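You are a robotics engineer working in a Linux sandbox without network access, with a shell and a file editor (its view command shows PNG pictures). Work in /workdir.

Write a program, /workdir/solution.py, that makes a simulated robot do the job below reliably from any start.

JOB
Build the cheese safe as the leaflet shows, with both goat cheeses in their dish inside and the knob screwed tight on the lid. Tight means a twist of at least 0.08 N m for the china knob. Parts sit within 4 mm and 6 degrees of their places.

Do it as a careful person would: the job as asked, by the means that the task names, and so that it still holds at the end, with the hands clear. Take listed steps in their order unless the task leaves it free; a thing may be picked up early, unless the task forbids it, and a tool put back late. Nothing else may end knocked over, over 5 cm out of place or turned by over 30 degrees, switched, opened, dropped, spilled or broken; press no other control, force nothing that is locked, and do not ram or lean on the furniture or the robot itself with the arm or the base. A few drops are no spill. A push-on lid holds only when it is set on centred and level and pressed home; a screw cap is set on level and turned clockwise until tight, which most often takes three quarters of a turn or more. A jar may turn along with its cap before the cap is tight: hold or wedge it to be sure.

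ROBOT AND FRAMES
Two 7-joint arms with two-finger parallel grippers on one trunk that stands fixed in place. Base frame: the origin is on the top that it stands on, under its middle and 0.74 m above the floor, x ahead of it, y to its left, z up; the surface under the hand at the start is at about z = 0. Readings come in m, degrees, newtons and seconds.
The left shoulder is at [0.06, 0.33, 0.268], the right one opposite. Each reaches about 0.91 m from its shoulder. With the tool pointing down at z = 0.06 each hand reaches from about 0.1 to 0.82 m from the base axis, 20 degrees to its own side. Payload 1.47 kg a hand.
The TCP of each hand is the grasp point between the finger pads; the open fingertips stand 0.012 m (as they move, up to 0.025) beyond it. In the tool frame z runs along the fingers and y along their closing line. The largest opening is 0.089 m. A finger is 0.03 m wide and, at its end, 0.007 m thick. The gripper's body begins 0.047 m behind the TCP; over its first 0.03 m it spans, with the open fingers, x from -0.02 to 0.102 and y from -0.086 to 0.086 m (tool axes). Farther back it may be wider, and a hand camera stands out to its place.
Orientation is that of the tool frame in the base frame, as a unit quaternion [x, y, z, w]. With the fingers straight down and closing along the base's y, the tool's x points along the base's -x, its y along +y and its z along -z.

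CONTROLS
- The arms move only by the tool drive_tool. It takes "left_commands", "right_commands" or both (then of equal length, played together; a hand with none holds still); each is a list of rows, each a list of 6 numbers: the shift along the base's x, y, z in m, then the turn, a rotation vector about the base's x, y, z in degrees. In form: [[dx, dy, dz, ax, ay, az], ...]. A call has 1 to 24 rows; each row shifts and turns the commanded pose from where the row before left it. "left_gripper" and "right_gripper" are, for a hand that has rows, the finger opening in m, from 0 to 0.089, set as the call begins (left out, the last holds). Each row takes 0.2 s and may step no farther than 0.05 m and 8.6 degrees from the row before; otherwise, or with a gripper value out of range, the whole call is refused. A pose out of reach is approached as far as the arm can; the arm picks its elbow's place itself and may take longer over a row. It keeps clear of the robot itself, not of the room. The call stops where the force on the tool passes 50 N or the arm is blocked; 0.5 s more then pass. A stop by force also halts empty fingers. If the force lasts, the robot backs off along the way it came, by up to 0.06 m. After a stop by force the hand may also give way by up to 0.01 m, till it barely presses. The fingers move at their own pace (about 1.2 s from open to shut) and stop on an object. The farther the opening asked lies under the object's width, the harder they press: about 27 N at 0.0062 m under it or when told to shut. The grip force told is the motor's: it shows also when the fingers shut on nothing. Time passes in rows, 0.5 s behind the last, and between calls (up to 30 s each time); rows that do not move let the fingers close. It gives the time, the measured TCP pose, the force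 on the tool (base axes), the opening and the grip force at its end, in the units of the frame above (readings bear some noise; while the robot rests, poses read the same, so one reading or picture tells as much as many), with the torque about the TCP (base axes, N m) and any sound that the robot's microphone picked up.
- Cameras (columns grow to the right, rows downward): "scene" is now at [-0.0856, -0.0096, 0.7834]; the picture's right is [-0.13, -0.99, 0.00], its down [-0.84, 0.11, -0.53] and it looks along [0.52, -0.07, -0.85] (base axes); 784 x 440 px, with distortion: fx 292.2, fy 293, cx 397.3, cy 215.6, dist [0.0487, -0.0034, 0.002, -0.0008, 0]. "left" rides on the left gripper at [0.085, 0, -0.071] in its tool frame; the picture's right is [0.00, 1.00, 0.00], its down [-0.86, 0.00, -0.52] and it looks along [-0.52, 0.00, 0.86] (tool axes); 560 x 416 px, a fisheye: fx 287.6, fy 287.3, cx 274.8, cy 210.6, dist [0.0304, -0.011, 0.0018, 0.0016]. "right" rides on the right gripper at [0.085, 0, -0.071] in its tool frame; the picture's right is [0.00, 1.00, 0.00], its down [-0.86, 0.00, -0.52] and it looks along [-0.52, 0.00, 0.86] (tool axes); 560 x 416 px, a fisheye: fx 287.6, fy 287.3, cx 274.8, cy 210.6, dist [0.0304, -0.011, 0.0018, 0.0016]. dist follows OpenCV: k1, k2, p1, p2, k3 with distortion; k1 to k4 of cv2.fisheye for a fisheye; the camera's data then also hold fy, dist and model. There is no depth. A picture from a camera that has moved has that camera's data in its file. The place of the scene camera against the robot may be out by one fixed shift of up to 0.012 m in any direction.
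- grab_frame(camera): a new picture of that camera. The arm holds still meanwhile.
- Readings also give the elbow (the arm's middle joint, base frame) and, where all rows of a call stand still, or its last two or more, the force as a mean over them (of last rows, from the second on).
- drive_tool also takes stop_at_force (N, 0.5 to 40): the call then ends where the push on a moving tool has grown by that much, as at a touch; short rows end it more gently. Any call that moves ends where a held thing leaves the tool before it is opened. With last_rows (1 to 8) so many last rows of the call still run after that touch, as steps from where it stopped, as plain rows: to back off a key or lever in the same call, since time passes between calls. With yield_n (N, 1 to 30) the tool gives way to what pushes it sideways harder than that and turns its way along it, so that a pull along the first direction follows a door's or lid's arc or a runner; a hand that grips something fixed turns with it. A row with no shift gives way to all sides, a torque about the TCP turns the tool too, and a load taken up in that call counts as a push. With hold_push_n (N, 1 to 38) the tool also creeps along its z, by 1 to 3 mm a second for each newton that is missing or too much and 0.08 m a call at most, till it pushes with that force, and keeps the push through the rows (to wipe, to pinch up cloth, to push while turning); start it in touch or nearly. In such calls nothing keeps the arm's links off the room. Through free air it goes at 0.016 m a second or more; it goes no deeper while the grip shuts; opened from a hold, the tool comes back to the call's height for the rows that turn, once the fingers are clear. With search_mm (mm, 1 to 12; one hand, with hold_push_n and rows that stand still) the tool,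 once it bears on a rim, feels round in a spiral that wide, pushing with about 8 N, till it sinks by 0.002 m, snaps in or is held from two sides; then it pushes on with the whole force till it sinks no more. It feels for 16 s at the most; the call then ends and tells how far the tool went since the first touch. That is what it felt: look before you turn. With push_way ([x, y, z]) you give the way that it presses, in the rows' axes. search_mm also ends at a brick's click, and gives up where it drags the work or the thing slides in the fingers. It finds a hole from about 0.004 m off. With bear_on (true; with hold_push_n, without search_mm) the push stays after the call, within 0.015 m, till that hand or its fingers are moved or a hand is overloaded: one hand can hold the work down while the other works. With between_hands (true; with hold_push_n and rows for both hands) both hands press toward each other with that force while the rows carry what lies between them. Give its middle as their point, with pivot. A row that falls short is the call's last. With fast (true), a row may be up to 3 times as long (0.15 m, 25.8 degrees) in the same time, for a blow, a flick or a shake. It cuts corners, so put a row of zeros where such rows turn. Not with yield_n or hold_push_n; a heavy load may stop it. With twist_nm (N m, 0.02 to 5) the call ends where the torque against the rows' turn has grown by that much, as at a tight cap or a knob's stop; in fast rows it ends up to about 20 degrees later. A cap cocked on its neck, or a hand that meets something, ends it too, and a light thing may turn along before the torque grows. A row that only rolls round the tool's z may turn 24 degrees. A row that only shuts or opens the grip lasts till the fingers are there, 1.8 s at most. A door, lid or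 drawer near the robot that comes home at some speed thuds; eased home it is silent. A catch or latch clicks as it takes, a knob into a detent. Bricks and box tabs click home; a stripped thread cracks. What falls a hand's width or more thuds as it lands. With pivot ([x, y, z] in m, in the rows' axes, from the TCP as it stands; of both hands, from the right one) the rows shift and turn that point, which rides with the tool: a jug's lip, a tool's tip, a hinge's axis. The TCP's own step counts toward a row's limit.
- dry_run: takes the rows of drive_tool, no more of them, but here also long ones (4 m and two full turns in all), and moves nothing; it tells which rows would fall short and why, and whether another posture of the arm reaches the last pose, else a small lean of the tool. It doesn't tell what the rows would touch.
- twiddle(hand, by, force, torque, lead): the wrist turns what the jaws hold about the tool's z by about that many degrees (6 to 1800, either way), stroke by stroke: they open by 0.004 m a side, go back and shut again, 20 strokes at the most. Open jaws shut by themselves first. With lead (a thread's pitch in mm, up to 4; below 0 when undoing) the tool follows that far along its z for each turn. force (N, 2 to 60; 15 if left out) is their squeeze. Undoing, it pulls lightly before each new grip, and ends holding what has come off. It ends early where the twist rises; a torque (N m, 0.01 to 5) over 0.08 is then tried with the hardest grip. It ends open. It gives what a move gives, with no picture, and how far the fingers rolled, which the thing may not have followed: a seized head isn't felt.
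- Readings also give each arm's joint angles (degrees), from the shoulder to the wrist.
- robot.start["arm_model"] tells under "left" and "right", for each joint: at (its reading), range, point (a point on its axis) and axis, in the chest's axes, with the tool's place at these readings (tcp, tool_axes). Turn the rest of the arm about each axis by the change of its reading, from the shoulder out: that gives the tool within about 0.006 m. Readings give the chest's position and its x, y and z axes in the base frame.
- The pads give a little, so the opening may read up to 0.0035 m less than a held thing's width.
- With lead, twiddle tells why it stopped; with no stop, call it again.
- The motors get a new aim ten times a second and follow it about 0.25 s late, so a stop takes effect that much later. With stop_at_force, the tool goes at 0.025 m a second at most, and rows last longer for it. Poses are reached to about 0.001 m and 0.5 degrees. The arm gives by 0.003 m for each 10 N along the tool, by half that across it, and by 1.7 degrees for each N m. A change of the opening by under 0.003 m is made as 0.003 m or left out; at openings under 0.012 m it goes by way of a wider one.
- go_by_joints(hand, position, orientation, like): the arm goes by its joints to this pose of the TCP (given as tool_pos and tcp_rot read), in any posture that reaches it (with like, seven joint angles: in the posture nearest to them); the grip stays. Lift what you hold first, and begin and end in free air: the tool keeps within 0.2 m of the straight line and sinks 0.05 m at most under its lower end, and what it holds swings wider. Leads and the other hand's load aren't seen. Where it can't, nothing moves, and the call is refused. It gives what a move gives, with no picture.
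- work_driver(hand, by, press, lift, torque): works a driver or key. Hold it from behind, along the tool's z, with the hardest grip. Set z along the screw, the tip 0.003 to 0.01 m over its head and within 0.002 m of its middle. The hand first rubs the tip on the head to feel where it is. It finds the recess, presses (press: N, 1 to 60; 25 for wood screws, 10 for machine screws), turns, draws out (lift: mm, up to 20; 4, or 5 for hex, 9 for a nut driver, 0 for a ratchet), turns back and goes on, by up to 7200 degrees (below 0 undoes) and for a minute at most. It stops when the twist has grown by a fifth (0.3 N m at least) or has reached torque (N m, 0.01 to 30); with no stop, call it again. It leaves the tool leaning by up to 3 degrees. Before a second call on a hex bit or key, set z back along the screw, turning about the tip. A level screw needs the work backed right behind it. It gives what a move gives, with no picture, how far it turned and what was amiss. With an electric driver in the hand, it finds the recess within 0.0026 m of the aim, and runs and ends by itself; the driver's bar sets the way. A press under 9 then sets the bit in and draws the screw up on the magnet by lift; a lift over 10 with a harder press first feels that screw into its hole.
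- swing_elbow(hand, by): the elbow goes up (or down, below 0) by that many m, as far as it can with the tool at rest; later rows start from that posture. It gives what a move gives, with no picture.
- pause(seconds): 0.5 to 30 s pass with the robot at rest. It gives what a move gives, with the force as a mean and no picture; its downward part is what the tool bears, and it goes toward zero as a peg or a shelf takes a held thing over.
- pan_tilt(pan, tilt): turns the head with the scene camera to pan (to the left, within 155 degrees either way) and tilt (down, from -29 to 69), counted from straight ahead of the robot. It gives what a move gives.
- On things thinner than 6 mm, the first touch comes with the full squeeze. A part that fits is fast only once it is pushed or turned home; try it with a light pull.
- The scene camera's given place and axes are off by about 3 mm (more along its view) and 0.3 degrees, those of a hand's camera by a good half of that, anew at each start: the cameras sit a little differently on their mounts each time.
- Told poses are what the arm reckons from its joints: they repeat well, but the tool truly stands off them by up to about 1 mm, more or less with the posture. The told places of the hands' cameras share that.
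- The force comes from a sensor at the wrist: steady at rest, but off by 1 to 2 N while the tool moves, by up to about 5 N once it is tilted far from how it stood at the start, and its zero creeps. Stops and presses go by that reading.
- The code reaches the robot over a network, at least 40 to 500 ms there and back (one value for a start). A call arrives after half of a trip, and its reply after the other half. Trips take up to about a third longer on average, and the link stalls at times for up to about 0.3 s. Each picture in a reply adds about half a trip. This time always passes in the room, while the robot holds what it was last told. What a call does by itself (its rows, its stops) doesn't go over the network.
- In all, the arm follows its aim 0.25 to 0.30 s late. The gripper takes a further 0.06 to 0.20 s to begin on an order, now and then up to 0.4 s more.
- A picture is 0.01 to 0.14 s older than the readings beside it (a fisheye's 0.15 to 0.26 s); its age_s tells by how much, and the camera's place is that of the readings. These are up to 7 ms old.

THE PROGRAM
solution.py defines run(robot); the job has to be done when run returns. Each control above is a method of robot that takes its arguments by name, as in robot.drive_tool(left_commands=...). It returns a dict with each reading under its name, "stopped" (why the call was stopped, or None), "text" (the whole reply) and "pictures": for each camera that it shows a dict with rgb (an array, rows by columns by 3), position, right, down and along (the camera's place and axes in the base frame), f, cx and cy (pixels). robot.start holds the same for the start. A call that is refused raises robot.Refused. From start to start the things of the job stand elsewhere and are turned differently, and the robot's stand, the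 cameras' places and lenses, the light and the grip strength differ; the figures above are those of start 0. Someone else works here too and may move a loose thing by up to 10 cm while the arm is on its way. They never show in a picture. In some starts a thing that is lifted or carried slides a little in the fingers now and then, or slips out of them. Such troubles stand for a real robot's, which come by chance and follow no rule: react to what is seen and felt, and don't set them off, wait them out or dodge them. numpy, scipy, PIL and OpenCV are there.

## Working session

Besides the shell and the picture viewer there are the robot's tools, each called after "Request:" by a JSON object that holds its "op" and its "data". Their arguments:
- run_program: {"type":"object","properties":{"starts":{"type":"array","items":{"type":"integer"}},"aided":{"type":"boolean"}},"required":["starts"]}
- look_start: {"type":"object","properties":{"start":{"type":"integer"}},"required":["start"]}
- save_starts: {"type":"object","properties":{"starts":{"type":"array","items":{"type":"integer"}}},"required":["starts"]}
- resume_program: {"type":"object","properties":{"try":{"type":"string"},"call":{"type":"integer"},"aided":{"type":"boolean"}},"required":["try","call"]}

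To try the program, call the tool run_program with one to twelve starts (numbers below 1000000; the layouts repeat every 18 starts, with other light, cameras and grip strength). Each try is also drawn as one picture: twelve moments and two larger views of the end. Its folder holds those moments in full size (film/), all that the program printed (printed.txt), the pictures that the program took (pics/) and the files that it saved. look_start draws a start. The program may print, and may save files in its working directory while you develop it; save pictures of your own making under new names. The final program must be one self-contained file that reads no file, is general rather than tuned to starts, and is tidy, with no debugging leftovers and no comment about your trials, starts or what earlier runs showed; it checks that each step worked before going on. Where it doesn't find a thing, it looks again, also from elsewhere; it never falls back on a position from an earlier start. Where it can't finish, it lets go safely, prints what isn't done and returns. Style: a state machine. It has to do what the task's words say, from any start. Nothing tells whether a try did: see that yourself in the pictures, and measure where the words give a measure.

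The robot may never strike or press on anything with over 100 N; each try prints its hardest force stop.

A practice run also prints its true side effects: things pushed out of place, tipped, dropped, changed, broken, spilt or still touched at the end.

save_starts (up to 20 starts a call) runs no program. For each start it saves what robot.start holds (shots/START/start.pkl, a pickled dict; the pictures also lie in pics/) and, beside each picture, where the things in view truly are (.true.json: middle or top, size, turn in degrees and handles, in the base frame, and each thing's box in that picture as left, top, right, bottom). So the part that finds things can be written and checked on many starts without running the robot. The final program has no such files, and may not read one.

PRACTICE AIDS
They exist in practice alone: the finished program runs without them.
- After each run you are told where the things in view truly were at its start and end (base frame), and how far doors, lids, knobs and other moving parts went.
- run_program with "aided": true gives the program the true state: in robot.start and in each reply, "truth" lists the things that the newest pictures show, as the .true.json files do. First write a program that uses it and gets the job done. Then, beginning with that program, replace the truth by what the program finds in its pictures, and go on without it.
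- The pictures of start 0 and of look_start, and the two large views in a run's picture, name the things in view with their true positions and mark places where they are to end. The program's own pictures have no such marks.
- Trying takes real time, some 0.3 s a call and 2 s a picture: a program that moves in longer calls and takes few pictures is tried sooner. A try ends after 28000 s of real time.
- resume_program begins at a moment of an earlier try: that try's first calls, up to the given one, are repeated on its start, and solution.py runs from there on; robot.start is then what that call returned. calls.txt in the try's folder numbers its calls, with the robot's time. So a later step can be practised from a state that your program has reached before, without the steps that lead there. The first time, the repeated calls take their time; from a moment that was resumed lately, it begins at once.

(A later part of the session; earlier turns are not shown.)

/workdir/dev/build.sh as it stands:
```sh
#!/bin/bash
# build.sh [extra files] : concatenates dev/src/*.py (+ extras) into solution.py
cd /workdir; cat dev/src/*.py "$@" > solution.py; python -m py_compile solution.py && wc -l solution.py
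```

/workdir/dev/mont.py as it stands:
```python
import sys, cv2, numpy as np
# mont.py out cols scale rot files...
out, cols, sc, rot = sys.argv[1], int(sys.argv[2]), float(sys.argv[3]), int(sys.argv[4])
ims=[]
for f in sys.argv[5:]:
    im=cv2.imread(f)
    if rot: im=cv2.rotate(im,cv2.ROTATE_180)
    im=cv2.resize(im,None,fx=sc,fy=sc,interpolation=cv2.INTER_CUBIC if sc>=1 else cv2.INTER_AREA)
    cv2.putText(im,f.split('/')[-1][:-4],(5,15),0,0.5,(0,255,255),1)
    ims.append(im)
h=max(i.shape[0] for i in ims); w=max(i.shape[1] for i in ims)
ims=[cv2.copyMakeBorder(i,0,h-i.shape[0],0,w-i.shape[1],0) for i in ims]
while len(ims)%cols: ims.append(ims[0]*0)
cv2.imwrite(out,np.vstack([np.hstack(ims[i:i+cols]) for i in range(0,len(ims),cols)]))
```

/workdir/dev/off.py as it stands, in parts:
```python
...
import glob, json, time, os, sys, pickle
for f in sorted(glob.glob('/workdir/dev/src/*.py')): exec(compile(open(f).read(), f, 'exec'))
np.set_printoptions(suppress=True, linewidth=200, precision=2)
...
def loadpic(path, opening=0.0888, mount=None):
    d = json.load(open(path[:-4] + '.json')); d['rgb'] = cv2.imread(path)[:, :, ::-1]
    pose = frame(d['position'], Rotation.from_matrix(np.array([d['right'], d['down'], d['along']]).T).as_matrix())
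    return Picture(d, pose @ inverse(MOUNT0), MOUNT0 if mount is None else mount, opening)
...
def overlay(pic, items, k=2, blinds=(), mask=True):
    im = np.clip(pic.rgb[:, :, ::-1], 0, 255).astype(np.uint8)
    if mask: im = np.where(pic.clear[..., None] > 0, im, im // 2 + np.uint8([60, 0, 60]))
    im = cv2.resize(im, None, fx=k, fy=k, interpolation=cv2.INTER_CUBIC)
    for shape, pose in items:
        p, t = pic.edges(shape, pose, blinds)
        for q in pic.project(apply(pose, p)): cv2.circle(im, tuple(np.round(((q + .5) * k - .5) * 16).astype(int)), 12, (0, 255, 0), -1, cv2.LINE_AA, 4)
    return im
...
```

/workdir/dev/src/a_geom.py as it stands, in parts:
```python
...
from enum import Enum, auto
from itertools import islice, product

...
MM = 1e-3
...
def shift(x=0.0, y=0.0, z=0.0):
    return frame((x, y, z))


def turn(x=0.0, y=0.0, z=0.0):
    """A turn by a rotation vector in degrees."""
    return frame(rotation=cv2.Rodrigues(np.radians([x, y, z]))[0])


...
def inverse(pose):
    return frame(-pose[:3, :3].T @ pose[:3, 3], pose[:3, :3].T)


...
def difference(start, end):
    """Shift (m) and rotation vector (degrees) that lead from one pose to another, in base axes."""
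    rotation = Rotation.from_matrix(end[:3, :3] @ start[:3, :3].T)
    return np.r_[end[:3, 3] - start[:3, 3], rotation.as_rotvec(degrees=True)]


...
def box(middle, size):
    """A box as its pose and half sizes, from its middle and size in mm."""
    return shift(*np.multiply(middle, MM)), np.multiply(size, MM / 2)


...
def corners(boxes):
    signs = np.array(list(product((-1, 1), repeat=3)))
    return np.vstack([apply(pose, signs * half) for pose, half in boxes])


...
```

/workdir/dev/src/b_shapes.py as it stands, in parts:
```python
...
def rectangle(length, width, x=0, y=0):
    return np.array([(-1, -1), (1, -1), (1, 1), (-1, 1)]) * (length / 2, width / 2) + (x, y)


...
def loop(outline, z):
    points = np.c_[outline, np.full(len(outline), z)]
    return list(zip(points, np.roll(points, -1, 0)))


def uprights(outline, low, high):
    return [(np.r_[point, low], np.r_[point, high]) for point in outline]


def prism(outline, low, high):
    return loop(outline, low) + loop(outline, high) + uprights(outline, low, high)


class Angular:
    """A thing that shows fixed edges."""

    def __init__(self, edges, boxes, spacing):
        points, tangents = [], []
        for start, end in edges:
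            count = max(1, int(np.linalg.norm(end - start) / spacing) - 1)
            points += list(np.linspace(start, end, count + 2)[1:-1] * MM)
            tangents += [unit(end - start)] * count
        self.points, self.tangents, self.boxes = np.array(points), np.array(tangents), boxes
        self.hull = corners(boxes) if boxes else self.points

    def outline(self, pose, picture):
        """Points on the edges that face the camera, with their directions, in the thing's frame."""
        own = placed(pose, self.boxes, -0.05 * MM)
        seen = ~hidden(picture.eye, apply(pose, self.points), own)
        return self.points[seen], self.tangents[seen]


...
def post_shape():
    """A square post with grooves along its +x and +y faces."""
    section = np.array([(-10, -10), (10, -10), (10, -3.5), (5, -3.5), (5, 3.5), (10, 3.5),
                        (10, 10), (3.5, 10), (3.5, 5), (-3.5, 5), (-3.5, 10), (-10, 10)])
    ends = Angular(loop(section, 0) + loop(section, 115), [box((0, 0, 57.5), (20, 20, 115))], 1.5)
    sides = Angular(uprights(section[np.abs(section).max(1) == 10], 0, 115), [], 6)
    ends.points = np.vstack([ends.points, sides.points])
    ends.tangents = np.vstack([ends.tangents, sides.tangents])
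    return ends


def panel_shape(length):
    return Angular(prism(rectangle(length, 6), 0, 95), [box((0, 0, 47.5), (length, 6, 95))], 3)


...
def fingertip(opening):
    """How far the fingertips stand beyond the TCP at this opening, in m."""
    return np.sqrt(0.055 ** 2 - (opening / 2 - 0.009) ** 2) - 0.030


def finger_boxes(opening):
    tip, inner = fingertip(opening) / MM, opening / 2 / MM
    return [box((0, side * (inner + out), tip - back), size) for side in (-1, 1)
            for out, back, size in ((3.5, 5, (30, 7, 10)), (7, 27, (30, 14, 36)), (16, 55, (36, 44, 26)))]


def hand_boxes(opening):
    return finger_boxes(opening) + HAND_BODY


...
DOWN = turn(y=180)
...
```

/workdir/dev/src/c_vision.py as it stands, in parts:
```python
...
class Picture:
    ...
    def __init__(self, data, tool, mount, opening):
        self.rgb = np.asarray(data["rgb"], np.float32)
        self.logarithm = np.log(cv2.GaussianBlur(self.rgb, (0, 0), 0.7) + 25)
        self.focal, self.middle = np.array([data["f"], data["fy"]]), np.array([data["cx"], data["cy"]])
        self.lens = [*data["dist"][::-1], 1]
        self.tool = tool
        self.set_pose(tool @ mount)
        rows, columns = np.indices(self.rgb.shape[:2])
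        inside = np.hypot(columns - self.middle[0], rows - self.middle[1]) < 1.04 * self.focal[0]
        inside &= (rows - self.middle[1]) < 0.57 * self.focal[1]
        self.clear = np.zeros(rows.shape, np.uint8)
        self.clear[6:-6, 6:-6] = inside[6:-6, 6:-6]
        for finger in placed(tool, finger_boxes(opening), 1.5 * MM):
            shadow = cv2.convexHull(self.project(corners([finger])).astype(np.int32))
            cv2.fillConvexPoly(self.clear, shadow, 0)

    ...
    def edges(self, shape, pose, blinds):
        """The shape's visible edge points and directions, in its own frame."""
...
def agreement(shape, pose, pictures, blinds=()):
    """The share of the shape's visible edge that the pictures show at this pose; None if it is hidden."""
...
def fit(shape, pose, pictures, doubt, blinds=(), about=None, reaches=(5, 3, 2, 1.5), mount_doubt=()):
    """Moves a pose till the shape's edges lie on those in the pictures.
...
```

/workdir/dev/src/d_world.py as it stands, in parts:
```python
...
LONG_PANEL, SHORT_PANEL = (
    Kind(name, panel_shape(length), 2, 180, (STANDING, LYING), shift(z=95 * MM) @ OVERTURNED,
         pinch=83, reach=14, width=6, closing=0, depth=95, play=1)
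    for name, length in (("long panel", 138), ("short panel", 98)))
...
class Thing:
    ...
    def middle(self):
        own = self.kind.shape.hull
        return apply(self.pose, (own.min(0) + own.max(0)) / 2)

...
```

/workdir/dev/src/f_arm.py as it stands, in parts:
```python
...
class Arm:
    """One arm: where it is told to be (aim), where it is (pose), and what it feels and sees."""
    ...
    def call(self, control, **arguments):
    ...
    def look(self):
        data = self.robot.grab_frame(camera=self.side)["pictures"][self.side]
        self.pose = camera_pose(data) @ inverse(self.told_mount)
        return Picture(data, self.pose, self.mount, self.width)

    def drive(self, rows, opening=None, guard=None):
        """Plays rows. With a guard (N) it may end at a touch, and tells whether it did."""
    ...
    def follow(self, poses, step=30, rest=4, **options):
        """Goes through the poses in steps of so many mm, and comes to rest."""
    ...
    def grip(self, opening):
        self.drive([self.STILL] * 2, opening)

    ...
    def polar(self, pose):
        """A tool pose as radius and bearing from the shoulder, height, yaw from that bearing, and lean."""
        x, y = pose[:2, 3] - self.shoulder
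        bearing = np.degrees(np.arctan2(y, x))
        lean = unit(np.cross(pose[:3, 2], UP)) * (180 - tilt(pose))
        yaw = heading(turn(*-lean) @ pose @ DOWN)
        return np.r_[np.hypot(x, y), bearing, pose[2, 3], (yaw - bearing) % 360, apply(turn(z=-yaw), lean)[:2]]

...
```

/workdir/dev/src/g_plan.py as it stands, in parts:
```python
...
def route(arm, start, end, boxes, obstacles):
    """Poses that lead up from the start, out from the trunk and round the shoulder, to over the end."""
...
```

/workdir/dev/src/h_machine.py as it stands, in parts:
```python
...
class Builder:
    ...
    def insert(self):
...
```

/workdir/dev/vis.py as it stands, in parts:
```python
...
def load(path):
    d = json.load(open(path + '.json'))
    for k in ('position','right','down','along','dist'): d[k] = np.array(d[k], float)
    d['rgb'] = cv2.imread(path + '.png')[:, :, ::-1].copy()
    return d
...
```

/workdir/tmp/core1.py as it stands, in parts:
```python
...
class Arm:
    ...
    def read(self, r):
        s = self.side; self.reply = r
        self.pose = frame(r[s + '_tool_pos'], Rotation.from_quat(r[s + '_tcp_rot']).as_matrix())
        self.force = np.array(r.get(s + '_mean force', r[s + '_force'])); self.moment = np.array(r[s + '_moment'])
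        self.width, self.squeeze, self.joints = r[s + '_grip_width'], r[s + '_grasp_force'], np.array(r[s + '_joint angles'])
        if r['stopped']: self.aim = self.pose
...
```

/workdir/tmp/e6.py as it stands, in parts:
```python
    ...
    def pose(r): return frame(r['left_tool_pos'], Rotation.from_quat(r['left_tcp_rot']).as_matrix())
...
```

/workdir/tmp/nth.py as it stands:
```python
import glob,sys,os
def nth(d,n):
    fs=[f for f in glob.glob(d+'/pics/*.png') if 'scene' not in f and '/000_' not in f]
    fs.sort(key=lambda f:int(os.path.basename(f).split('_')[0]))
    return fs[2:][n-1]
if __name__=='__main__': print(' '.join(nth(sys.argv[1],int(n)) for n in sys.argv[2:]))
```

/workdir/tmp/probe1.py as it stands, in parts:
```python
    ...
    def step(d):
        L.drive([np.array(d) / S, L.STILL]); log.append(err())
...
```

Request:
{"op": "run_program", "data": {"starts": [0], "aided": true}}

```text
start 0: the program ran to its end; ended at 98 s after 63 calls; force stops 0; side effects: none; picture: runs/020_start0/film.png
truly, at the start (base frame, m): cheese safe base middle [0.351, -0.125, 0.013], turned -97.0 degrees; grooved post middle [0.275, 0.24, 0.068], turned -90.0 degrees; grooved post middle [0.275, 0.18, 0.068], turned 0.0 degrees; grooved post middle [0.275, 0.12, 0.068], turned -90.0 degrees; grooved post middle [0.275, 0.06, 0.068], turned 0.0 degrees; long gauze panel middle [0.505, 0.205, 0.057], turned -90.0 degrees; long gauze panel middle [0.405, 0.205, 0.057], turned -90.0 degrees; short gauze panel middle [0.455, 0.075, 0.057], turned -90.0 degrees; short gauze panel middle [0.35, 0.075, 0.057], turned -90.0 degrees; blue stoneware dish middle [0.317, -0.327, 0.018], turned -75.0 degrees; goat cheese middle [0.328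, -0.451, 0.027], turned -88.0 degrees; goat cheese middle [0.268, -0.519, 0.027], turned -15.0 degrees; cheese safe lid middle [0.459, -0.394, 0.036], turned -88.0 degrees; china knob middle [0.227, -0.325, 0.026], turned 65.0 degrees; panel board middle [0.39, 0.15, 0.015], turned -90.0 degrees; lid board middle [0.381, -0.397, 0.011], turned -88.0 degrees
truly, at the end (base frame, m): cheese safe base middle [0.351, -0.125, 0.013], turned -97.0 degrees; grooved post middle [0.275, 0.24, 0.068], turned -90.0 degrees; grooved post middle [0.275, 0.18, 0.068], turned 0.0 degrees; grooved post middle [0.275, 0.12, 0.068], turned -90.0 degrees; grooved post middle [0.275, 0.06, 0.068], turned 0.0 degrees; long gauze panel middle [0.505, 0.205, 0.057], turned -90.0 degrees; long gauze panel middle [0.179, 0.002, 0.003], turned -92.0 degrees; short gauze panel middle [0.455, 0.075, 0.057], turned -90.0 degrees; short gauze panel middle [0.35, 0.075, 0.057], turned -90.0 degrees; blue stoneware dish middle [0.317, -0.327, 0.018], turned -75.0 degrees; goat cheese middle [0.328, -0.451, 0.027], turned -88.0 degrees; goat cheese middle [0.268, -0.519, 0.027], turned -15.0 degrees; cheese safe lid middle [0.459, -0.394, 0.036], turned -88.0 degrees; china knob middle [0.227, -0.325, 0.026], turned 65.0 degrees; panel board middle [0.39, 0.15, 0.015], turned -90.0 degrees
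z
[[-0.2 -0.1 -0.1 -0.4 -0.1 -0.2 -0.1  0.  -0.2 -0.2 -0.3  0. ]
 [ 0.2  0.2  0.2 -0.1  0.   0.   0.1  0.2  0.2  0.2  0.2  0.1]
 [ 0.1 -0.1 -0.2 -0.1  0.1 -0.1 -0.1 -0.4 -0.2 -0.3 -0.4 -0.3]
 [ 0.2  0.2  0.2  0.2  0.2  0.2  0.2  0.2  0.2  0.2  0.2  0.2]
 [ 0.   0.   0.   0.   0.   0.   0.   0.   0.   0.   0.   0. ]
 [-0.2 -0.2 -0.2 -0.2 -0.2 -0.2 -0.2 -0.2 -0.2 -0.2 -0.2 -0.2]]
x
[[-0.3  0.3 -0.1 -0.4  0.4 -0.  -0.3 -0.6  0.1 -0.2 -0.5  0.4]
 [ 0.1  0.1  0.1  0.1 -0.2 -0.2 -0.2 -0.2 -0.1 -0.1 -0.1 -0.3]
 [-0.3 -0.3 -0.3 -0.3 -0.5 -0.5 -0.5 -0.5 -0.6 -0.6 -0.6 -0.6]
 [ 0.2  0.2  0.2  0.2  0.2  0.2  0.2  0.2  0.2  0.2  0.2  0.2]
 [ 0.   0.   0.   0.   0.   0.   0.   0.   0.   0.   0.   0. ]
 [-0.2 -0.2 -0.2 -0.2 -0.2 -0.2 -0.2 -0.2 -0.2 -0.2 -0.2 -0.2]]
y
[[ 0.4  0.4  0.4 -0.  -0.  -0.1 -0.  -0.1 -0.1 -0.1 -0.1 -0.1]
 [ 0.   0.3  0.6 -0.3 -0.   0.3 -0.2  0.1  0.4 -0.4 -0.   0.3]
 [-0.6 -0.6 -0.6  0.6  0.5  0.5  0.4  0.4  0.4  0.2  0.2  0.2]
 [ 0.2  0.2  0.2  0.2  0.2  0.2  0.2  0.2  0.2  0.2  0.2  0.2]
 [ 0.   0.   0.   0.   0.   0.   0.   0.   0.   0.   0.   0. ]
 [-0.2 -0.2 -0.2 -0.2 -0.2 -0.2 -0.2 -0.2 -0.2 -0.2 -0.2 -0.2]]
rx
[[-0.1 -0.1 -0.1 -0.1 -0.1 -0.1 -0.1 -0.2]
 [ 0.3  0.3  0.3  0.2  0.2  0.2  0.1  0.1]
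 [ 0.2  0.2  0.2  0.1  0.1  0.1  0.1  0.1]
 [ 0.  -0.1 -0.3  0.  -0.1 -0.3  0.  -0.1]
 [ 0.   0.   0.   0.   0.   0.  -0.1 -0.1]
 [-0.2 -0.2 -0.2 -0.1 -0.1 -0.1 -0.2 -0.2]]
0.0056
[{'name': 'long gauze panel', 'centre': [0.505, 0.205, 0.057], 'size': [0.138, 0.006, 0.095], 'yaw': -90.0, 'tilt': 0, 'foot_top_z': [0.01, 0.105]}, {'name': 'long gauze panel', 'centre': [0.179, 0.002, 0.003], 'size': [0.138, 0.006, 0.095], 'yaw': -92.0, 'tilt': 90, 'foot_top_z': [0.0, 0.006]}]
```

```bash
cd /workdir && cat > tmp/probe2.py <<'E'

np.set_printoptions(suppress=True, linewidth=200, precision=1)
def run(robot):
    b = Builder(robot); R, L = b.arms
    P = shift(0.179, 0.002) @ turn(z=88)
    def at(x, y, z): return P @ shift(x*MM, y*MM, z*MM) @ DOWN
    L.follow([at(0, 0, 100)]); L.look(); L.grip(0)
    tip = fingertip(0) / MM
    for name, y in (('gauze', 0), ('bar', 41), ('table', 65), ('gauze near bar', 25)):
        L.follow([at(0, y, 30), at(0, y, tip + 9)], step=10); f = L.lift
        out = []
        for k in range(14):
            L.drive([np.array([0, 0, -MM, 0, 0, 0]), L.STILL]); out.append((L.pose[2, 3]/MM - tip, L.lift - f))
            if L.lift - f > 5: break
        print(name, np.array(out[-4:]).ravel())
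        L.follow([at(0, y, 30)])
    L.follow([at(0, 41, 40)], opening=24); L.look()
E
dev/build.sh tmp/probe2.py
```

```text
1300 solution.py
```

Request:
{"op": "resume_program", "data": {"try": "020_start0", "call": 63}}

```text
start 0: the program ran to its end; ended at 161 s after 47 calls; force stops 0; side effects: none; picture: runs/021_start0/film.png
truly, at the start (base frame, m): cheese safe base middle [0.351, -0.125, 0.013], turned -97.0 degrees; grooved post middle [0.275, 0.24, 0.068], turned -90.0 degrees; grooved post middle [0.275, 0.18, 0.068], turned 0.0 degrees; grooved post middle [0.275, 0.12, 0.068], turned -90.0 degrees; grooved post middle [0.275, 0.06, 0.068], turned 0.0 degrees; long gauze panel middle [0.505, 0.205, 0.057], turned -90.0 degrees; long gauze panel middle [0.405, 0.205, 0.057], turned -90.0 degrees; short gauze panel middle [0.455, 0.075, 0.057], turned -90.0 degrees; short gauze panel middle [0.35, 0.075, 0.057], turned -90.0 degrees; blue stoneware dish middle [0.317, -0.327, 0.018], turned -75.0 degrees; goat cheese middle [0.328, -0.451, 0.027], turned -88.0 degrees; goat cheese middle [0.268, -0.519, 0.027], turned -15.0 degrees; cheese safe lid middle [0.459, -0.394, 0.036], turned -88.0 degrees; china knob middle [0.227, -0.325, 0.026], turned 65.0 degrees; panel board middle [0.39, 0.15, 0.015], turned -90.0 degrees; lid board middle [0.381, -0.397, 0.011], turned -88.0 degrees
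truly, at the end (base frame, m): cheese safe base middle [0.351, -0.125, 0.013], turned -97.0 degrees; grooved post middle [0.275, 0.24, 0.068], turned -90.0 degrees; grooved post middle [0.275, 0.18, 0.068], turned 0.0 degrees; grooved post middle [0.275, 0.12, 0.068], turned -90.0 degrees; grooved post middle [0.275, 0.06, 0.068], turned 0.0 degrees; long gauze panel middle [0.505, 0.205, 0.057], turned -90.0 degrees; long gauze panel middle [0.179, 0.002, 0.003], turned -92.0 degrees; short gauze panel middle [0.455, 0.075, 0.057], turned -90.0 degrees; short gauze panel middle [0.35, 0.075, 0.057], turned -90.0 degrees; blue stoneware dish middle [0.317, -0.327, 0.018], turned -75.0 degrees; goat cheese middle [0.328, -0.451, 0.027], turned -88.0 degrees; goat cheese middle [0.268, -0.519, 0.027], turned -15.0 degrees; cheese safe lid middle [0.459, -0.394, 0.036], turned -88.0 degrees; china knob middle [0.227, -0.325, 0.026], turned 65.0 degrees; panel board middle [0.39, 0.15, 0.015], turned -90.0 degrees
gauze [6.7 0.  5.9 0.  5.  1.3 4.9 5.4]
bar [6.3 0.3 5.5 0.4 5.3 2.2 5.2 6.2]
table [-0.2  0.2 -0.2  0.1 -0.5  2.9 -0.6  6. ]
gauze near bar [6.  0.  5.2 0.5 5.1 3.  5.1 5.7]
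```

```bash
cd /workdir
awk '$2>305 && $2<365' runs/018_start16/calls.txt | tr '\n' ';'
```

```text
138 305.7 s drive_tool;139 306.7 s drive_tool;140 308.1 s drive_tool;141 311.0 s drive_tool;142 311.1 s grab_frame;143 312.0 s dry_run;144 312.1 s dry_run;145 317.4 s drive_tool;146 319.4 s drive_tool;147 319.5 s grab_frame;148 323.3 s drive_tool;149 323.4 s grab_frame;150 324.4 s drive_tool;151 324.4 s grab_frame;152 325.6 s drive_tool;153 327.0 s drive_tool;154 328.4 s drive_tool;155 329.8 s drive_tool;156 331.4 s drive_tool;157 332.7 s drive_tool;158 334.1 s drive_tool;159 335.1 s drive_tool;160 337.7 s drive_tool;161 342.0 s drive_tool;162 343.0 s drive_tool;163 344.4 s drive_tool;164 346.6 s drive_tool;165 346.6 s grab_frame;166 350.4 s drive_tool;167 350.5 s grab_frame;168 354.5 s drive_tool;169 354.6 s grab_frame;170 355.4 s drive_tool;171 360.8 s drive_tool;
```

```bash
cd /workdir && cat > tmp/probe3.py <<'E'

np.set_printoptions(suppress=True, linewidth=200, precision=1)
def run(robot):
    R = Arm(robot, 'right')
    S = np.array([1000]*3+[1]*3)
    for ask in (41.8, 62, 41.2, 62, 40.6, 62, 40.6, 62):
        R.grip(ask); a = (R.width/MM, R.squeeze)
        if ask < 50:
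            R.call(robot.pause, seconds=1); print(ask, np.array([*a, R.width/MM, R.squeeze]))
    R.follow([shift(z=0.05) @ R.aim], step=10)
    end = shift(0.32, -0.46, 0.44) @ turn(z=170) @ DOWN @ turn(y=25) @ shift(-0.085, 0, 0.071)
    path = route(R, R.aim, end, hand_boxes(0.088), []) + [end]
    rows = [difference(s, e).tolist() for s, e in zip([R.aim, *path], path)]
    print(robot.dry_run(right_commands=rows)['text'][:400])
    for p in path:
        R.follow([p], rest=2); print(R.polar(p) * [1000, 1, 1000, 1, 1, 1], difference(R.aim, R.pose) * S)
    r = robot.pause(seconds=0.5); print(r['right_joint angles'])
E
dev/build.sh tmp/probe3.py
```

```text
1300 solution.py
```

Request:
{"op": "resume_program", "data": {"try": "018_start16", "call": 152}}

```text
start 16: the program ran to its end; ended at 359 s after 26 calls; force stops 0; side effects: none; picture: runs/022_start16/film.png
truly, at the start (base frame, m): cheese safe base middle [0.318, -0.066, 0.013], turned -91.0 degrees; grooved post middle [0.228, 0.291, 0.068], turned -89.0 degrees; grooved post middle [0.23, 0.231, 0.068], turned 1.0 degrees; grooved post middle [0.231, 0.171, 0.068], turned -89.0 degrees; grooved post middle [0.232, 0.111, 0.068], turned 1.0 degrees; long gauze panel middle [0.459, 0.261, 0.057], turned -89.0 degrees; long gauze panel middle [0.359, 0.259, 0.057], turned -89.0 degrees; short gauze panel middle [0.412, 0.13, 0.057], turned -89.0 degrees; short gauze panel middle [0.307, 0.128, 0.057], turned -89.0 degrees; blue stoneware dish middle [0.294, -0.292, 0.018], turned -90.0 degrees; goat cheese middle [0.297, -0.406, 0.027], turned -90.0 degrees; goat cheese middle [0.2, -0.467, 0.027], turned 85.0 degrees; cheese safe lid middle [0.43, -0.355, 0.036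], turned -90.0 degrees; china knob middle [0.121, -0.218, 0.016], turned -101.0 degrees; panel board middle [0.345, 0.204, 0.015], turned -89.0 degrees; lid board middle [0.352, -0.354, 0.011], turned -90.0 degrees
truly, at the end (base frame, m): cheese safe base middle [0.318, -0.066, 0.013], turned -91.0 degrees; grooved post middle [0.228, 0.291, 0.068], turned -89.0 degrees; grooved post middle [0.23, 0.231, 0.068], turned 1.0 degrees; grooved post middle [0.231, 0.171, 0.068], turned -89.0 degrees; grooved post middle [0.232, 0.111, 0.068], turned 1.0 degrees; long gauze panel middle [0.459, 0.261, 0.057], turned -89.0 degrees; long gauze panel middle [0.359, 0.259, 0.057], turned -89.0 degrees; short gauze panel middle [0.412, 0.13, 0.057], turned -89.0 degrees; short gauze panel middle [0.307, 0.128, 0.057], turned -89.0 degrees; blue stoneware dish middle [0.318, -0.066, 0.029], turned -91.0 degrees; goat cheese middle [0.318, -0.092, 0.047], turned -33.0 degrees; goat cheese middle [0.2, -0.467, 0.027], turned 85.0 degrees; cheese safe lid middle [0.43, -0.355, 0.036], turned -90.0 degrees; china knob middle [0.121, -0.218, 0.016], turned -101.0 degrees; lid board middle [0.352, -0.354, 0.011], turned -90.0 degrees; cheese safe leaflet middle [0.626, -0.458, 0.133], turned -90.0 degrees
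41.8 [41.4  0.  41.4  0.2]
41.2 [40.7  0.  40.7  0. ]
40.6 [40.7  0.  40.7  0. ]
40.6 [40.7  0.  40.7  0. ]
every row is in reach
[196.  -43.8 121.  194.2   0.   -0. ] [ 0.1  0.2 -0.3  0.   0.   0. ]
[219.7 -39.4 121.  194.2   0.   -0. ] [ 0.1  0.3 -0.6 -0.  -0.  -0.4]
[243.4 -35.  121.  194.2  -0.   -0. ] [ 0.5  0.4 -1.1  0.   0.1 -0.3]
[267.1 -30.6 193.9 194.2  -0.   -0. ] [ 0.3  0.2 -0.4 -0.1  0.1 -0.1]
[264.8 -29.7 266.8 196.    0.    8.3] [ 0.1  0.9 -0.2  0.1  0.2 -0.4]
[262.5 -28.8 339.7 197.9   0.   16.7] [ 0.2  0.6 -0.5 -0.2  0.1 -0.2]
[260.3 -27.9 339.7 199.7  -0.   25. ] [ 0.2  0.7 -0.8  0.1 -0.  -0.3]
[246.  -29.7 339.7 199.7   0.   25. ] [ 0.3  0.2 -0.9  0.1  0.1 -0.1]
[246.  -29.7 339.7 199.7   0.   25. ] [ 0.3  0.2 -0.9  0.1  0.1 -0.1]
[-52.4, -68.4, 5.4, 152.0, 21.2, 77.2, -40.7]
```

```bash
cd /workdir && python dev/mont.py tmp/m.png 3 1.0 0 $(python tmp/nth.py runs/018_start16 32 33 39) && python - <<'E'
import json,glob
for f in glob.glob('/workdir/shots/16/pics/*right.true.json')+glob.glob('/workdir/shots/16/pics/*scene.true.json'):
    for t in json.load(open(f))['things']:
        if 'goat' in t['name']: print(t)
E
```

```text
{'name': 'goat cheese', 'centre': [0.297, -0.406, 0.027], 'size': [0.044, 0.044, 0.034], 'yaw': -90.0, 'tilt': 0, 'foot_top_z': [0.01, 0.044], 'box': [107, 77, 146, 113]}
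{'name': 'goat cheese', 'centre': [0.2, -0.467, 0.027], 'size': [0.044, 0.044, 0.034], 'yaw': 85.0, 'tilt': 0, 'foot_top_z': [0.01, 0.044], 'box': [61, 16, 106, 59]}
{'name': 'goat cheese', 'centre': [0.297, -0.406, 0.027], 'size': [0.044, 0.044, 0.034], 'yaw': -90.0, 'tilt': 0, 'foot_top_z': [0.01, 0.044], 'box': [469, 192, 484, 208]}
{'name': 'goat cheese', 'centre': [0.2, -0.467, 0.027], 'size': [0.044, 0.044, 0.034], 'yaw': 85.0, 'tilt': 0, 'foot_top_z': [0.01, 0.044], 'box': [499, 212, 512, 222]}
```

View /workdir/tmp/m.png

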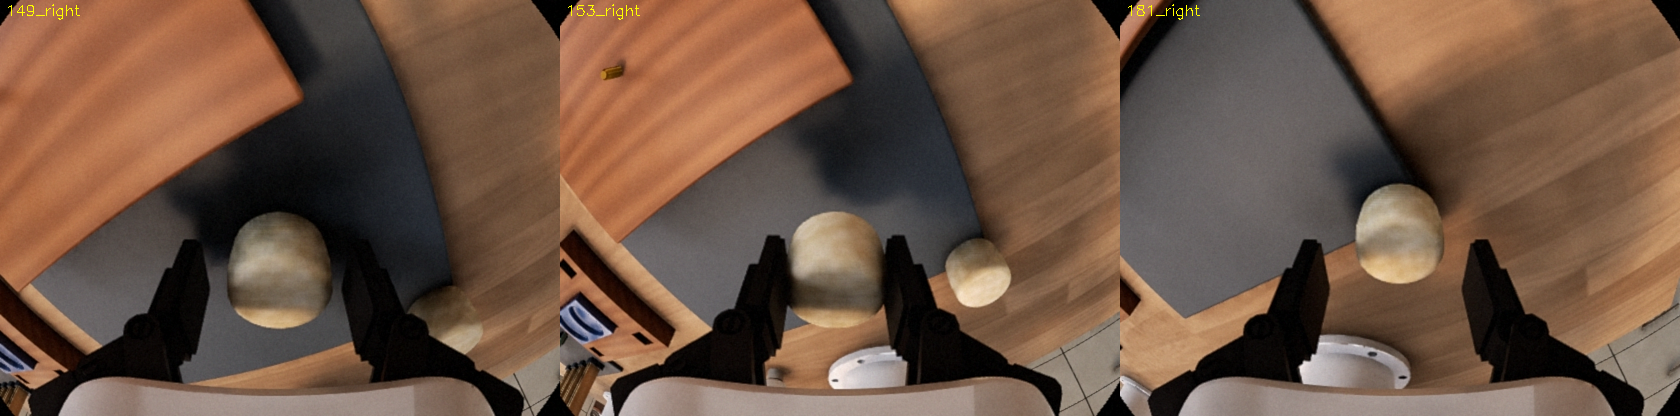

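```bash
cd /workdir && cat > tmp/probe3.py <<'E'

np.set_printoptions(suppress=True, linewidth=200, precision=1)
def run(robot):
    R = Arm(robot, 'right')
    print(R.polar(R.pose) * [1000, 1, 1000, 1, 1, 1])
    print(robot.dry_run(right_commands=[[0,0,-0.03,0,0,0]])['text'][:500])
    print(robot.dry_run(right_commands=[[0,0,-0.004,0,0,0]]*7)['text'][:500])
    r = robot.drive_tool(right_commands=[[0,0,-0.004,0,0,0]]*7 + [[0]*6]*4, stop_at_force=5); print(r['text'][:1500]); print([k for k in r if 'left' not in k])
    r = robot.drive_tool(right_commands=[[0,0,-0.004,0,0,0]]*2 + [[0]*6]*4); print(r['text'][:600])
E
dev/build.sh tmp/probe3.py
```

```text
1292 solution.py
```

Request:
{"op": "resume_program", "data": {"try": "018_start16", "call": 149}}

```text
start 16: the program ran to its end; ended at 326 s after 6 calls; force stops 0; side effects: none; picture: runs/023_start16/film.png
truly, at the start (base frame, m): cheese safe base middle [0.318, -0.066, 0.013], turned -91.0 degrees; grooved post middle [0.228, 0.291, 0.068], turned -89.0 degrees; grooved post middle [0.23, 0.231, 0.068], turned 1.0 degrees; grooved post middle [0.231, 0.171, 0.068], turned -89.0 degrees; grooved post middle [0.232, 0.111, 0.068], turned 1.0 degrees; long gauze panel middle [0.459, 0.261, 0.057], turned -89.0 degrees; long gauze panel middle [0.359, 0.259, 0.057], turned -89.0 degrees; short gauze panel middle [0.412, 0.13, 0.057], turned -89.0 degrees; short gauze panel middle [0.307, 0.128, 0.057], turned -89.0 degrees; blue stoneware dish middle [0.294, -0.292, 0.018], turned -90.0 degrees; goat cheese middle [0.297, -0.406, 0.027], turned -90.0 degrees; goat cheese middle [0.2, -0.467, 0.027], turned 85.0 degrees; cheese safe lid middle [0.43, -0.355, 0.036], turned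 -90.0 degrees; china knob middle [0.121, -0.218, 0.016], turned -101.0 degrees; panel board middle [0.345, 0.204, 0.015], turned -89.0 degrees; lid board middle [0.352, -0.354, 0.011], turned -90.0 degrees
truly, at the end (base frame, m): cheese safe base middle [0.318, -0.066, 0.013], turned -91.0 degrees; grooved post middle [0.228, 0.291, 0.068], turned -89.0 degrees; grooved post middle [0.23, 0.231, 0.068], turned 1.0 degrees; grooved post middle [0.231, 0.171, 0.068], turned -89.0 degrees; grooved post middle [0.232, 0.111, 0.068], turned 1.0 degrees; long gauze panel middle [0.459, 0.261, 0.057], turned -89.0 degrees; long gauze panel middle [0.359, 0.259, 0.057], turned -89.0 degrees; short gauze panel middle [0.412, 0.13, 0.057], turned -89.0 degrees; short gauze panel middle [0.307, 0.128, 0.057], turned -89.0 degrees; blue stoneware dish middle [0.318, -0.066, 0.029], turned -91.0 degrees; goat cheese middle [0.318, -0.092, 0.047], turned -33.0 degrees; goat cheese middle [0.2, -0.467, 0.027], turned 85.0 degrees; cheese safe lid middle [0.43, -0.355, 0.036], turned -90.0 degrees; china knob middle [0.121, -0.218, 0.016], turned -101.0 degrees; lid board middle [0.352, -0.354, 0.011], turned -90.0 degrees; cheese safe leaflet middle [0.626, -0.458, 0.133], turned -90.0 degrees
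[196.4 -43.7  74.7 194.1   0.1   0. ]
right hand would fall short: row 1 (row 1: the arm would meet the robot's body; short by 0.026 m and 0.0 degrees; another posture of the arm reaches the last pose)
right hand would fall short: row 2, 3, 4, 5, 6, 7 (row 2: the arm would meet the robot's body; short by 0.004 m and 0.0 degrees; another posture of the arm reaches the last pose)
time: 325.6
left_tool_pos: [0.2171, 0.7192, 0.3503]
left_tcp_rot: [0.83, 0.558, 0.001, -0.002]
left_force: [-0.2, 0.3, 0.2]
left_moment: [-0.04, -0.02, 0.01]
left_grip_width: 0.0888
left_grasp_force: 0.0
left_joint angles: [-65.9, -11.5, -1.8, 109.1, -0.5, 82.2, 0.3]
left_elbow: [0.0561, 0.3239, 0.5661]
right_tool_pos: [0.2019, -0.4657, 0.07]
right_tcp_rot: [0.967, -0.256, 0.0, 0.0]
right_force: [0.5, -0.3, 0.3]
right_moment: [0.03, 0.08, 0.02]
right_grip_width: 0.0614
right_grasp_force: 0.0
right_joint angles: [-58.2, -47.3, 23.8, 181.0, 24.1, 46.3, -29.1]
right_elbow: [-0.0178, -0.163, 0.5019]
right hand out of reach, approached as far as the arm can: row 2 (row 2: the arm would meet the robot's body; short by 0.004 m and 0.0 degrees)
right joints allow a turn about the tool's z of: [0.0, -150.0]
chest position: [0.0001, -0.0001, 0.2679]
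chest axes: [[1.0, 0.0, 0.0], [0.0, 1.0, 0.0], [0.0, 0.0, 1.0]]
head pan, tilt: [-16.9, 61.0]
['stopped', 'text', 'time', 'right_tool_pos', 'right_tcp_rot', 'right_force', 'right_moment', 'right_grip_width', 'right_grasp_force', 'right_joint angles', 'right_elbow', 'right hand out of reach, approached as far as the arm can', "right joints allow a turn about the tool's z of", 'chest position', 'chest axes', 'head pan, tilt', 'pictures']
time: 326.4
left_tool_pos: [0.2171, 0.7192, 0.3503]
left_tcp_rot: [0.83, 0.558, 0.001, -0.002]
left_force: [-0.1, 0.3, 0.2]
left_moment: [-0.03, -0.02, 0.01]
left_grip_width: 0.0888
left_grasp_force: 0.0
left_joint angles: [-65.9, -11.5, -1.8, 109.1, -0.5, 82.2, 0.3]
left_elbow: [0.0561, 0.3239, 0.5661]
right_tool_pos: [0.2019, -0.4658, 0.0701]
right_tcp_rot: [0.967, -0.256, 0.0, 0.001]
right_force: [0.5, -0.3, 0.2]
right_moment: [0.03, 0.09, 0.02]
right_grip_width: 0.0614
right_grasp_force: 0.0
right_joint angles: [-58.1, -47.4, 23.7, 181.1, 24.1, 46.4, -29.0]
right_elbow: [-0.0192, -0.1631,
```

```bash
cd /workdir && cp -r dev/src dev/src_v1 && python - <<'E'
import re
def sub(f, a, b, n=1):
    p='/workdir/dev/src/'+f; s=open(p).read()
    assert s.count(a)>=1, (f,a)
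    open(p,'w').write(s.replace(a,b) if n==0 else s.replace(a,b,n))
sub('a_geom.py','from itertools import islice, product','from itertools import product')
# shapes
sub('b_shapes.py','''class Angular:
    """A thing that shows fixed edges."""

    def __init__(self, edges, boxes, spacing):
        points, tangents = [], []
        for start, end in edges:
            count = max(1, int(np.linalg.norm(end - start) / spacing) - 1)
''','''class Angular:
    """A thing that shows fixed edges. Points are spaced along them, with at least so many on each."""

    def __init__(self, edges, boxes, spacing, least=1):
        points, tangents = [], []
        for start, end in edges:
            count = max(least, int(np.linalg.norm(end - start) / spacing) - 1)
''')
sub('b_shapes.py','''    ends = Angular(loop(section, 0) + loop(section, 115), [box((0, 0, 57.5), (20, 20, 115))], 1.5)
    sides = Angular(uprights(section[np.abs(section).max(1) == 10], 0, 115), [], 6)
    ends.points = np.vstack([ends.points, sides.points])
    ends.tangents = np.vstack([ends.tangents, sides.tangents])
    return ends
''','''    edges = loop(section, 0) + loop(section, 115) + uprights(section[np.abs(section).max(1) == 10], 0, 115)
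    return Angular(edges, [box((0, 0, 57.5), (20, 20, 115))], 6, 4)
''')
sub('b_shapes.py','''    return Angular(prism(rectangle(length, 6), 0, 95), [box((0, 0, 47.5), (length, 6, 95))], 3)
''','''    """A frame with gauze in it; its bevels make it look a little thinner than it is."""
    window = [(np.r_[x0, y, z0], np.r_[x1, y, z1]) for y in (-2.75, 2.75)
              for (x0, z0, _), (x1, z1, _) in loop(rectangle(length - 26, 69, 0, 47.5), 0)]
    return Angular(prism(rectangle(length, 5.5), 0, 95) + window, [box((0, 0, 47.5), (length, 5.5, 95))], 7, 6)
''')
sub('b_shapes.py','''    return [box((0, side * (inner + out), tip - back), size) for side in (-1, 1)
            for out, back, size in ((3.5, 5, (30, 7, 10)), (7, 27, (30, 14, 36)), (16, 55, (36, 44, 26)))]
''','''    parts = ((30, inner, inner + 7, 0, 10), (30, inner, inner + 14, 9, 45), (36, max(inner - 6, 6), inner + 38, 42, 68))
    return [box((0, side * (near + far) / 2, tip - (front + back) / 2), (width, far - near, back - front))
            for side in (-1, 1) for width, near, far, front, back in parts]
''')
sub('b_shapes.py','''        self.hull = corners(boxes) if boxes else self.points
''','''        self.hull = corners(boxes)
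''')
sub('c_vision.py','''        inside &= (rows - self.middle[1]) < 0.57 * self.focal[1]
''','''        inside &= rows - self.middle[1] < np.where(abs(columns - self.middle[0]) < 14, 0.61, 0.57) * self.focal[1]
''')
E
cat > tmp/p3.py <<'E'
exec(open('/workdir/dev/off.py').read())
sys.path.insert(0,'tmp'); from nth import nth
d='runs/018_start11'
M=pickle.load(open('tmp/mount18.pkl','rb'))['left']
for n,kind in [(n,LONG_PANEL) for n in (71,72,73,74,75,76,77,83,84,85,90,91,92)]+[(n,SHORT_PANEL) for n in (97,98,99,100,102,103,104,109,110,111,116)]:
    p=loadpic(nth(d,n),0.0058,M); shape=kind.shape
    grip=shift(z=kind.pinch*MM)@DOWN@shift(0,0,kind.reach*MM-fingertip(kind.width*MM))
    nom=p.tool@inverse(grip); out=[]
    for slide in (0,-3,3,6,9,12,16,20,24):
      for pitch in (0,):
        guess=shift(z=-slide*MM)@nom
        pose=fit(shape,guess,[p],(2,.5,2,.2,2,.2),about=p.tool,reaches=(6,4,2.5,1.5))[0]
        e=difference(np.eye(4),inverse(p.tool)@pose@grip)*[1000,1000,1000,1,1,1]
        out.append(((agreement(shape,pose,[p]) or 0)-.03*bool(slide),slide,e))
    out.sort(key=lambda o:-o[0])
    print(n,' | '.join('%.2f s%d x%.1f y%.1f z%.1f p%.1f'%(s,sl,e[0],e[1],e[2],e[4]) for s,sl,e in out[:3]))
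E
python tmp/p3.py
```

```text
71 0.86 s6 x0.1 y0.6 z6.4 p0.5 | 0.85 s9 x-0.1 y0.5 z7.5 p0.5 | 0.83 s12 x-0.0 y0.6 z6.9 p0.4
72 0.85 s6 x-0.4 y-0.0 z6.2 p0.9 | 0.84 s9 x-0.4 y-0.0 z6.3 p0.8 | 0.82 s12 x-0.4 y-0.0 z6.5 p0.8
73 0.84 s9 x-0.5 y-0.0 z7.2 p1.0 | 0.83 s6 x-0.3 y-0.0 z6.1 p0.9 | 0.82 s12 x-0.4 y-0.0 z6.4 p0.9
74 0.55 s0 x0.4 y0.1 z-1.0 p1.7 | 0.54 s20 x1.4 y0.0 z18.9 p3.6 | 0.52 s24 x2.0 y0.0 z22.5 p3.0
75 0.44 s3 x0.5 y0.0 z1.9 p3.0 | 0.42 s9 x1.6 y0.0 z7.0 p3.4 | 0.34 s12 x1.7 y0.1 z8.7 p1.9
76 0.37 s9 x2.1 y0.0 z8.4 p4.1 | 0.34 s24 x5.0 y0.1 z23.0 p3.0 | 0.33 s12 x2.5 y0.0 z9.6 p3.0
77 0.37 s0 x0.1 y0.5 z-1.3 p2.2 | 0.36 s9 x2.4 y0.4 z6.3 p3.1 | 0.35 s-3 x0.3 y0.4 z-2.7 p3.2
83 0.81 s3 x0.4 y0.5 z3.9 p0.4 | 0.80 s6 x0.4 y0.5 z4.1 p0.4 | 0.80 s9 x-0.5 y0.5 z8.2 p0.7
84 0.88 s3 x0.1 y-0.0 z3.7 p0.7 | 0.87 s6 x-0.2 y-0.0 z5.0 p0.8 | 0.86 s9 x-0.2 y-0.0 z5.1 p0.8
85 0.89 s3 x0.1 y-0.0 z3.7 p0.7 | 0.86 s6 x-0.2 y-0.0 z5.0 p0.8 | 0.85 s9 x-0.2 y-0.0 z5.2 p0.7
90 0.84 s6 x1.7 y0.5 z5.0 p0.6 | 0.80 s9 x1.6 y0.5 z5.6 p0.6 | 0.72 s12 x0.7 y0.4 z10.5 p1.0
91 0.85 s6 x1.5 y0.0 z3.5 p0.9 | 0.80 s9 x1.2 y0.0 z4.9 p1.0 | 0.75 s3 x2.5 y0.1 z-2.0 p0.4
92 0.87 s6 x1.2 y0.0 z4.8 p0.9 | 0.86 s9 x1.2 y0.0 z4.9 p0.9 | 0.74 s3 x2.5 y0.1 z-1.9 p0.3
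97 0.58 s0 x-1.0 y0.2 z-2.1 p0.2 | 0.55 s-3 x-0.7 y0.2 z-2.4 p0.4 | 0.42 s6 x0.3 y0.1 z4.2 p-0.4
98 0.77 s0 x-1.4 y0.2 z3.6 p0.6 | 0.76 s6 x-1.6 y0.2 z4.0 p0.6 | 0.76 s3 x-1.5 y0.2 z3.8 p0.6
99 0.76 s0 x-1.5 y0.2 z3.6 p0.6 | 0.75 s3 x-1.6 y0.2 z3.8 p0.6 | 0.59 s-3 x0.9 y0.1 z-1.9 p-0.3
100 0.69 s0 x-0.8 y0.2 z2.8 p1.3 | 0.69 s3 x-0.8 y0.1 z2.8 p1.3 | 0.59 s12 x0.5 y0.0 z10.7 p-0.7
102 0.78 s0 x-1.5 y0.2 z3.7 p0.6 | 0.76 s3 x-1.6 y0.2 z3.9 p0.6 | 0.62 s-3 x0.9 y0.1 z-1.8 p-0.3
103 0.44 s-3 x0.5 y0.3 z-2.8 p2.1 | 0.41 s24 x0.3 y0.2 z24.0 p-1.6 | 0.40 s3 x0.6 y0.2 z3.4 p1.1
104 0.57 s-3 x-0.2 y0.1 z-3.1 p0.6 | 0.51 s3 x0.4 y0.1 z3.5 p1.3 | 0.50 s6 x1.8 y0.1 z3.8 p0.1
109 0.42 s20 x1.1 y0.2 z20.4 p2.2 | 0.42 s-3 x-1.4 y0.5 z-3.4 p1.1 | 0.38 s3 x-0.4 y0.1 z3.0 p0.6
110 0.61 s24 x-0.2 y0.0 z23.9 p-0.8 | 0.60 s-3 x0.8 y0.2 z-5.7 p2.7 | 0.57 s0 x0.6 y0.1 z1.4 p1.8
111 0.83 s-3 x-1.9 y0.1 z-2.8 p0.7 | 0.69 s6 x-0.9 y0.0 z4.9 p-1.3 | 0.68 s0 x-1.8 y0.1 z4.4 p-0.4
116 0.81 s0 x-0.0 y0.5 z-1.2 p-0.2 | 0.78 s-3 x0.0 y0.5 z-1.3 p-0.2 | 0.69 s3 x-3.3 y0.3 z6.0 p1.0
```

```bash
cd /workdir && cat > tmp/p4.py <<'E'
exec(open('/workdir/dev/off.py').read())
sys.path.insert(0,'tmp'); from nth import nth
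d='runs/018_start11'
M=pickle.load(open('tmp/mount18.pkl','rb'))['left']
ims=[]
for n,kind in [(n,LONG_PANEL) for n in (71,74,76,83,90)]+[(n,SHORT_PANEL) for n in (97,103,109,110,111,116)]:
    p=loadpic(nth(d,n),0.0058,M)
    grip=shift(z=kind.pinch*MM)@DOWN@shift(0,0,kind.reach*MM-fingertip(kind.width*MM))
    pose=p.tool@inverse(grip)
    im=overlay(p,[(kind.shape,pose)],k=3,mask=(n==71))
    ims.append(im[180:1200,745:915])
cv2.imwrite('tmp/m.png',np.hstack(ims))
E
python tmp/p4.py
```

```text
(no output)
```

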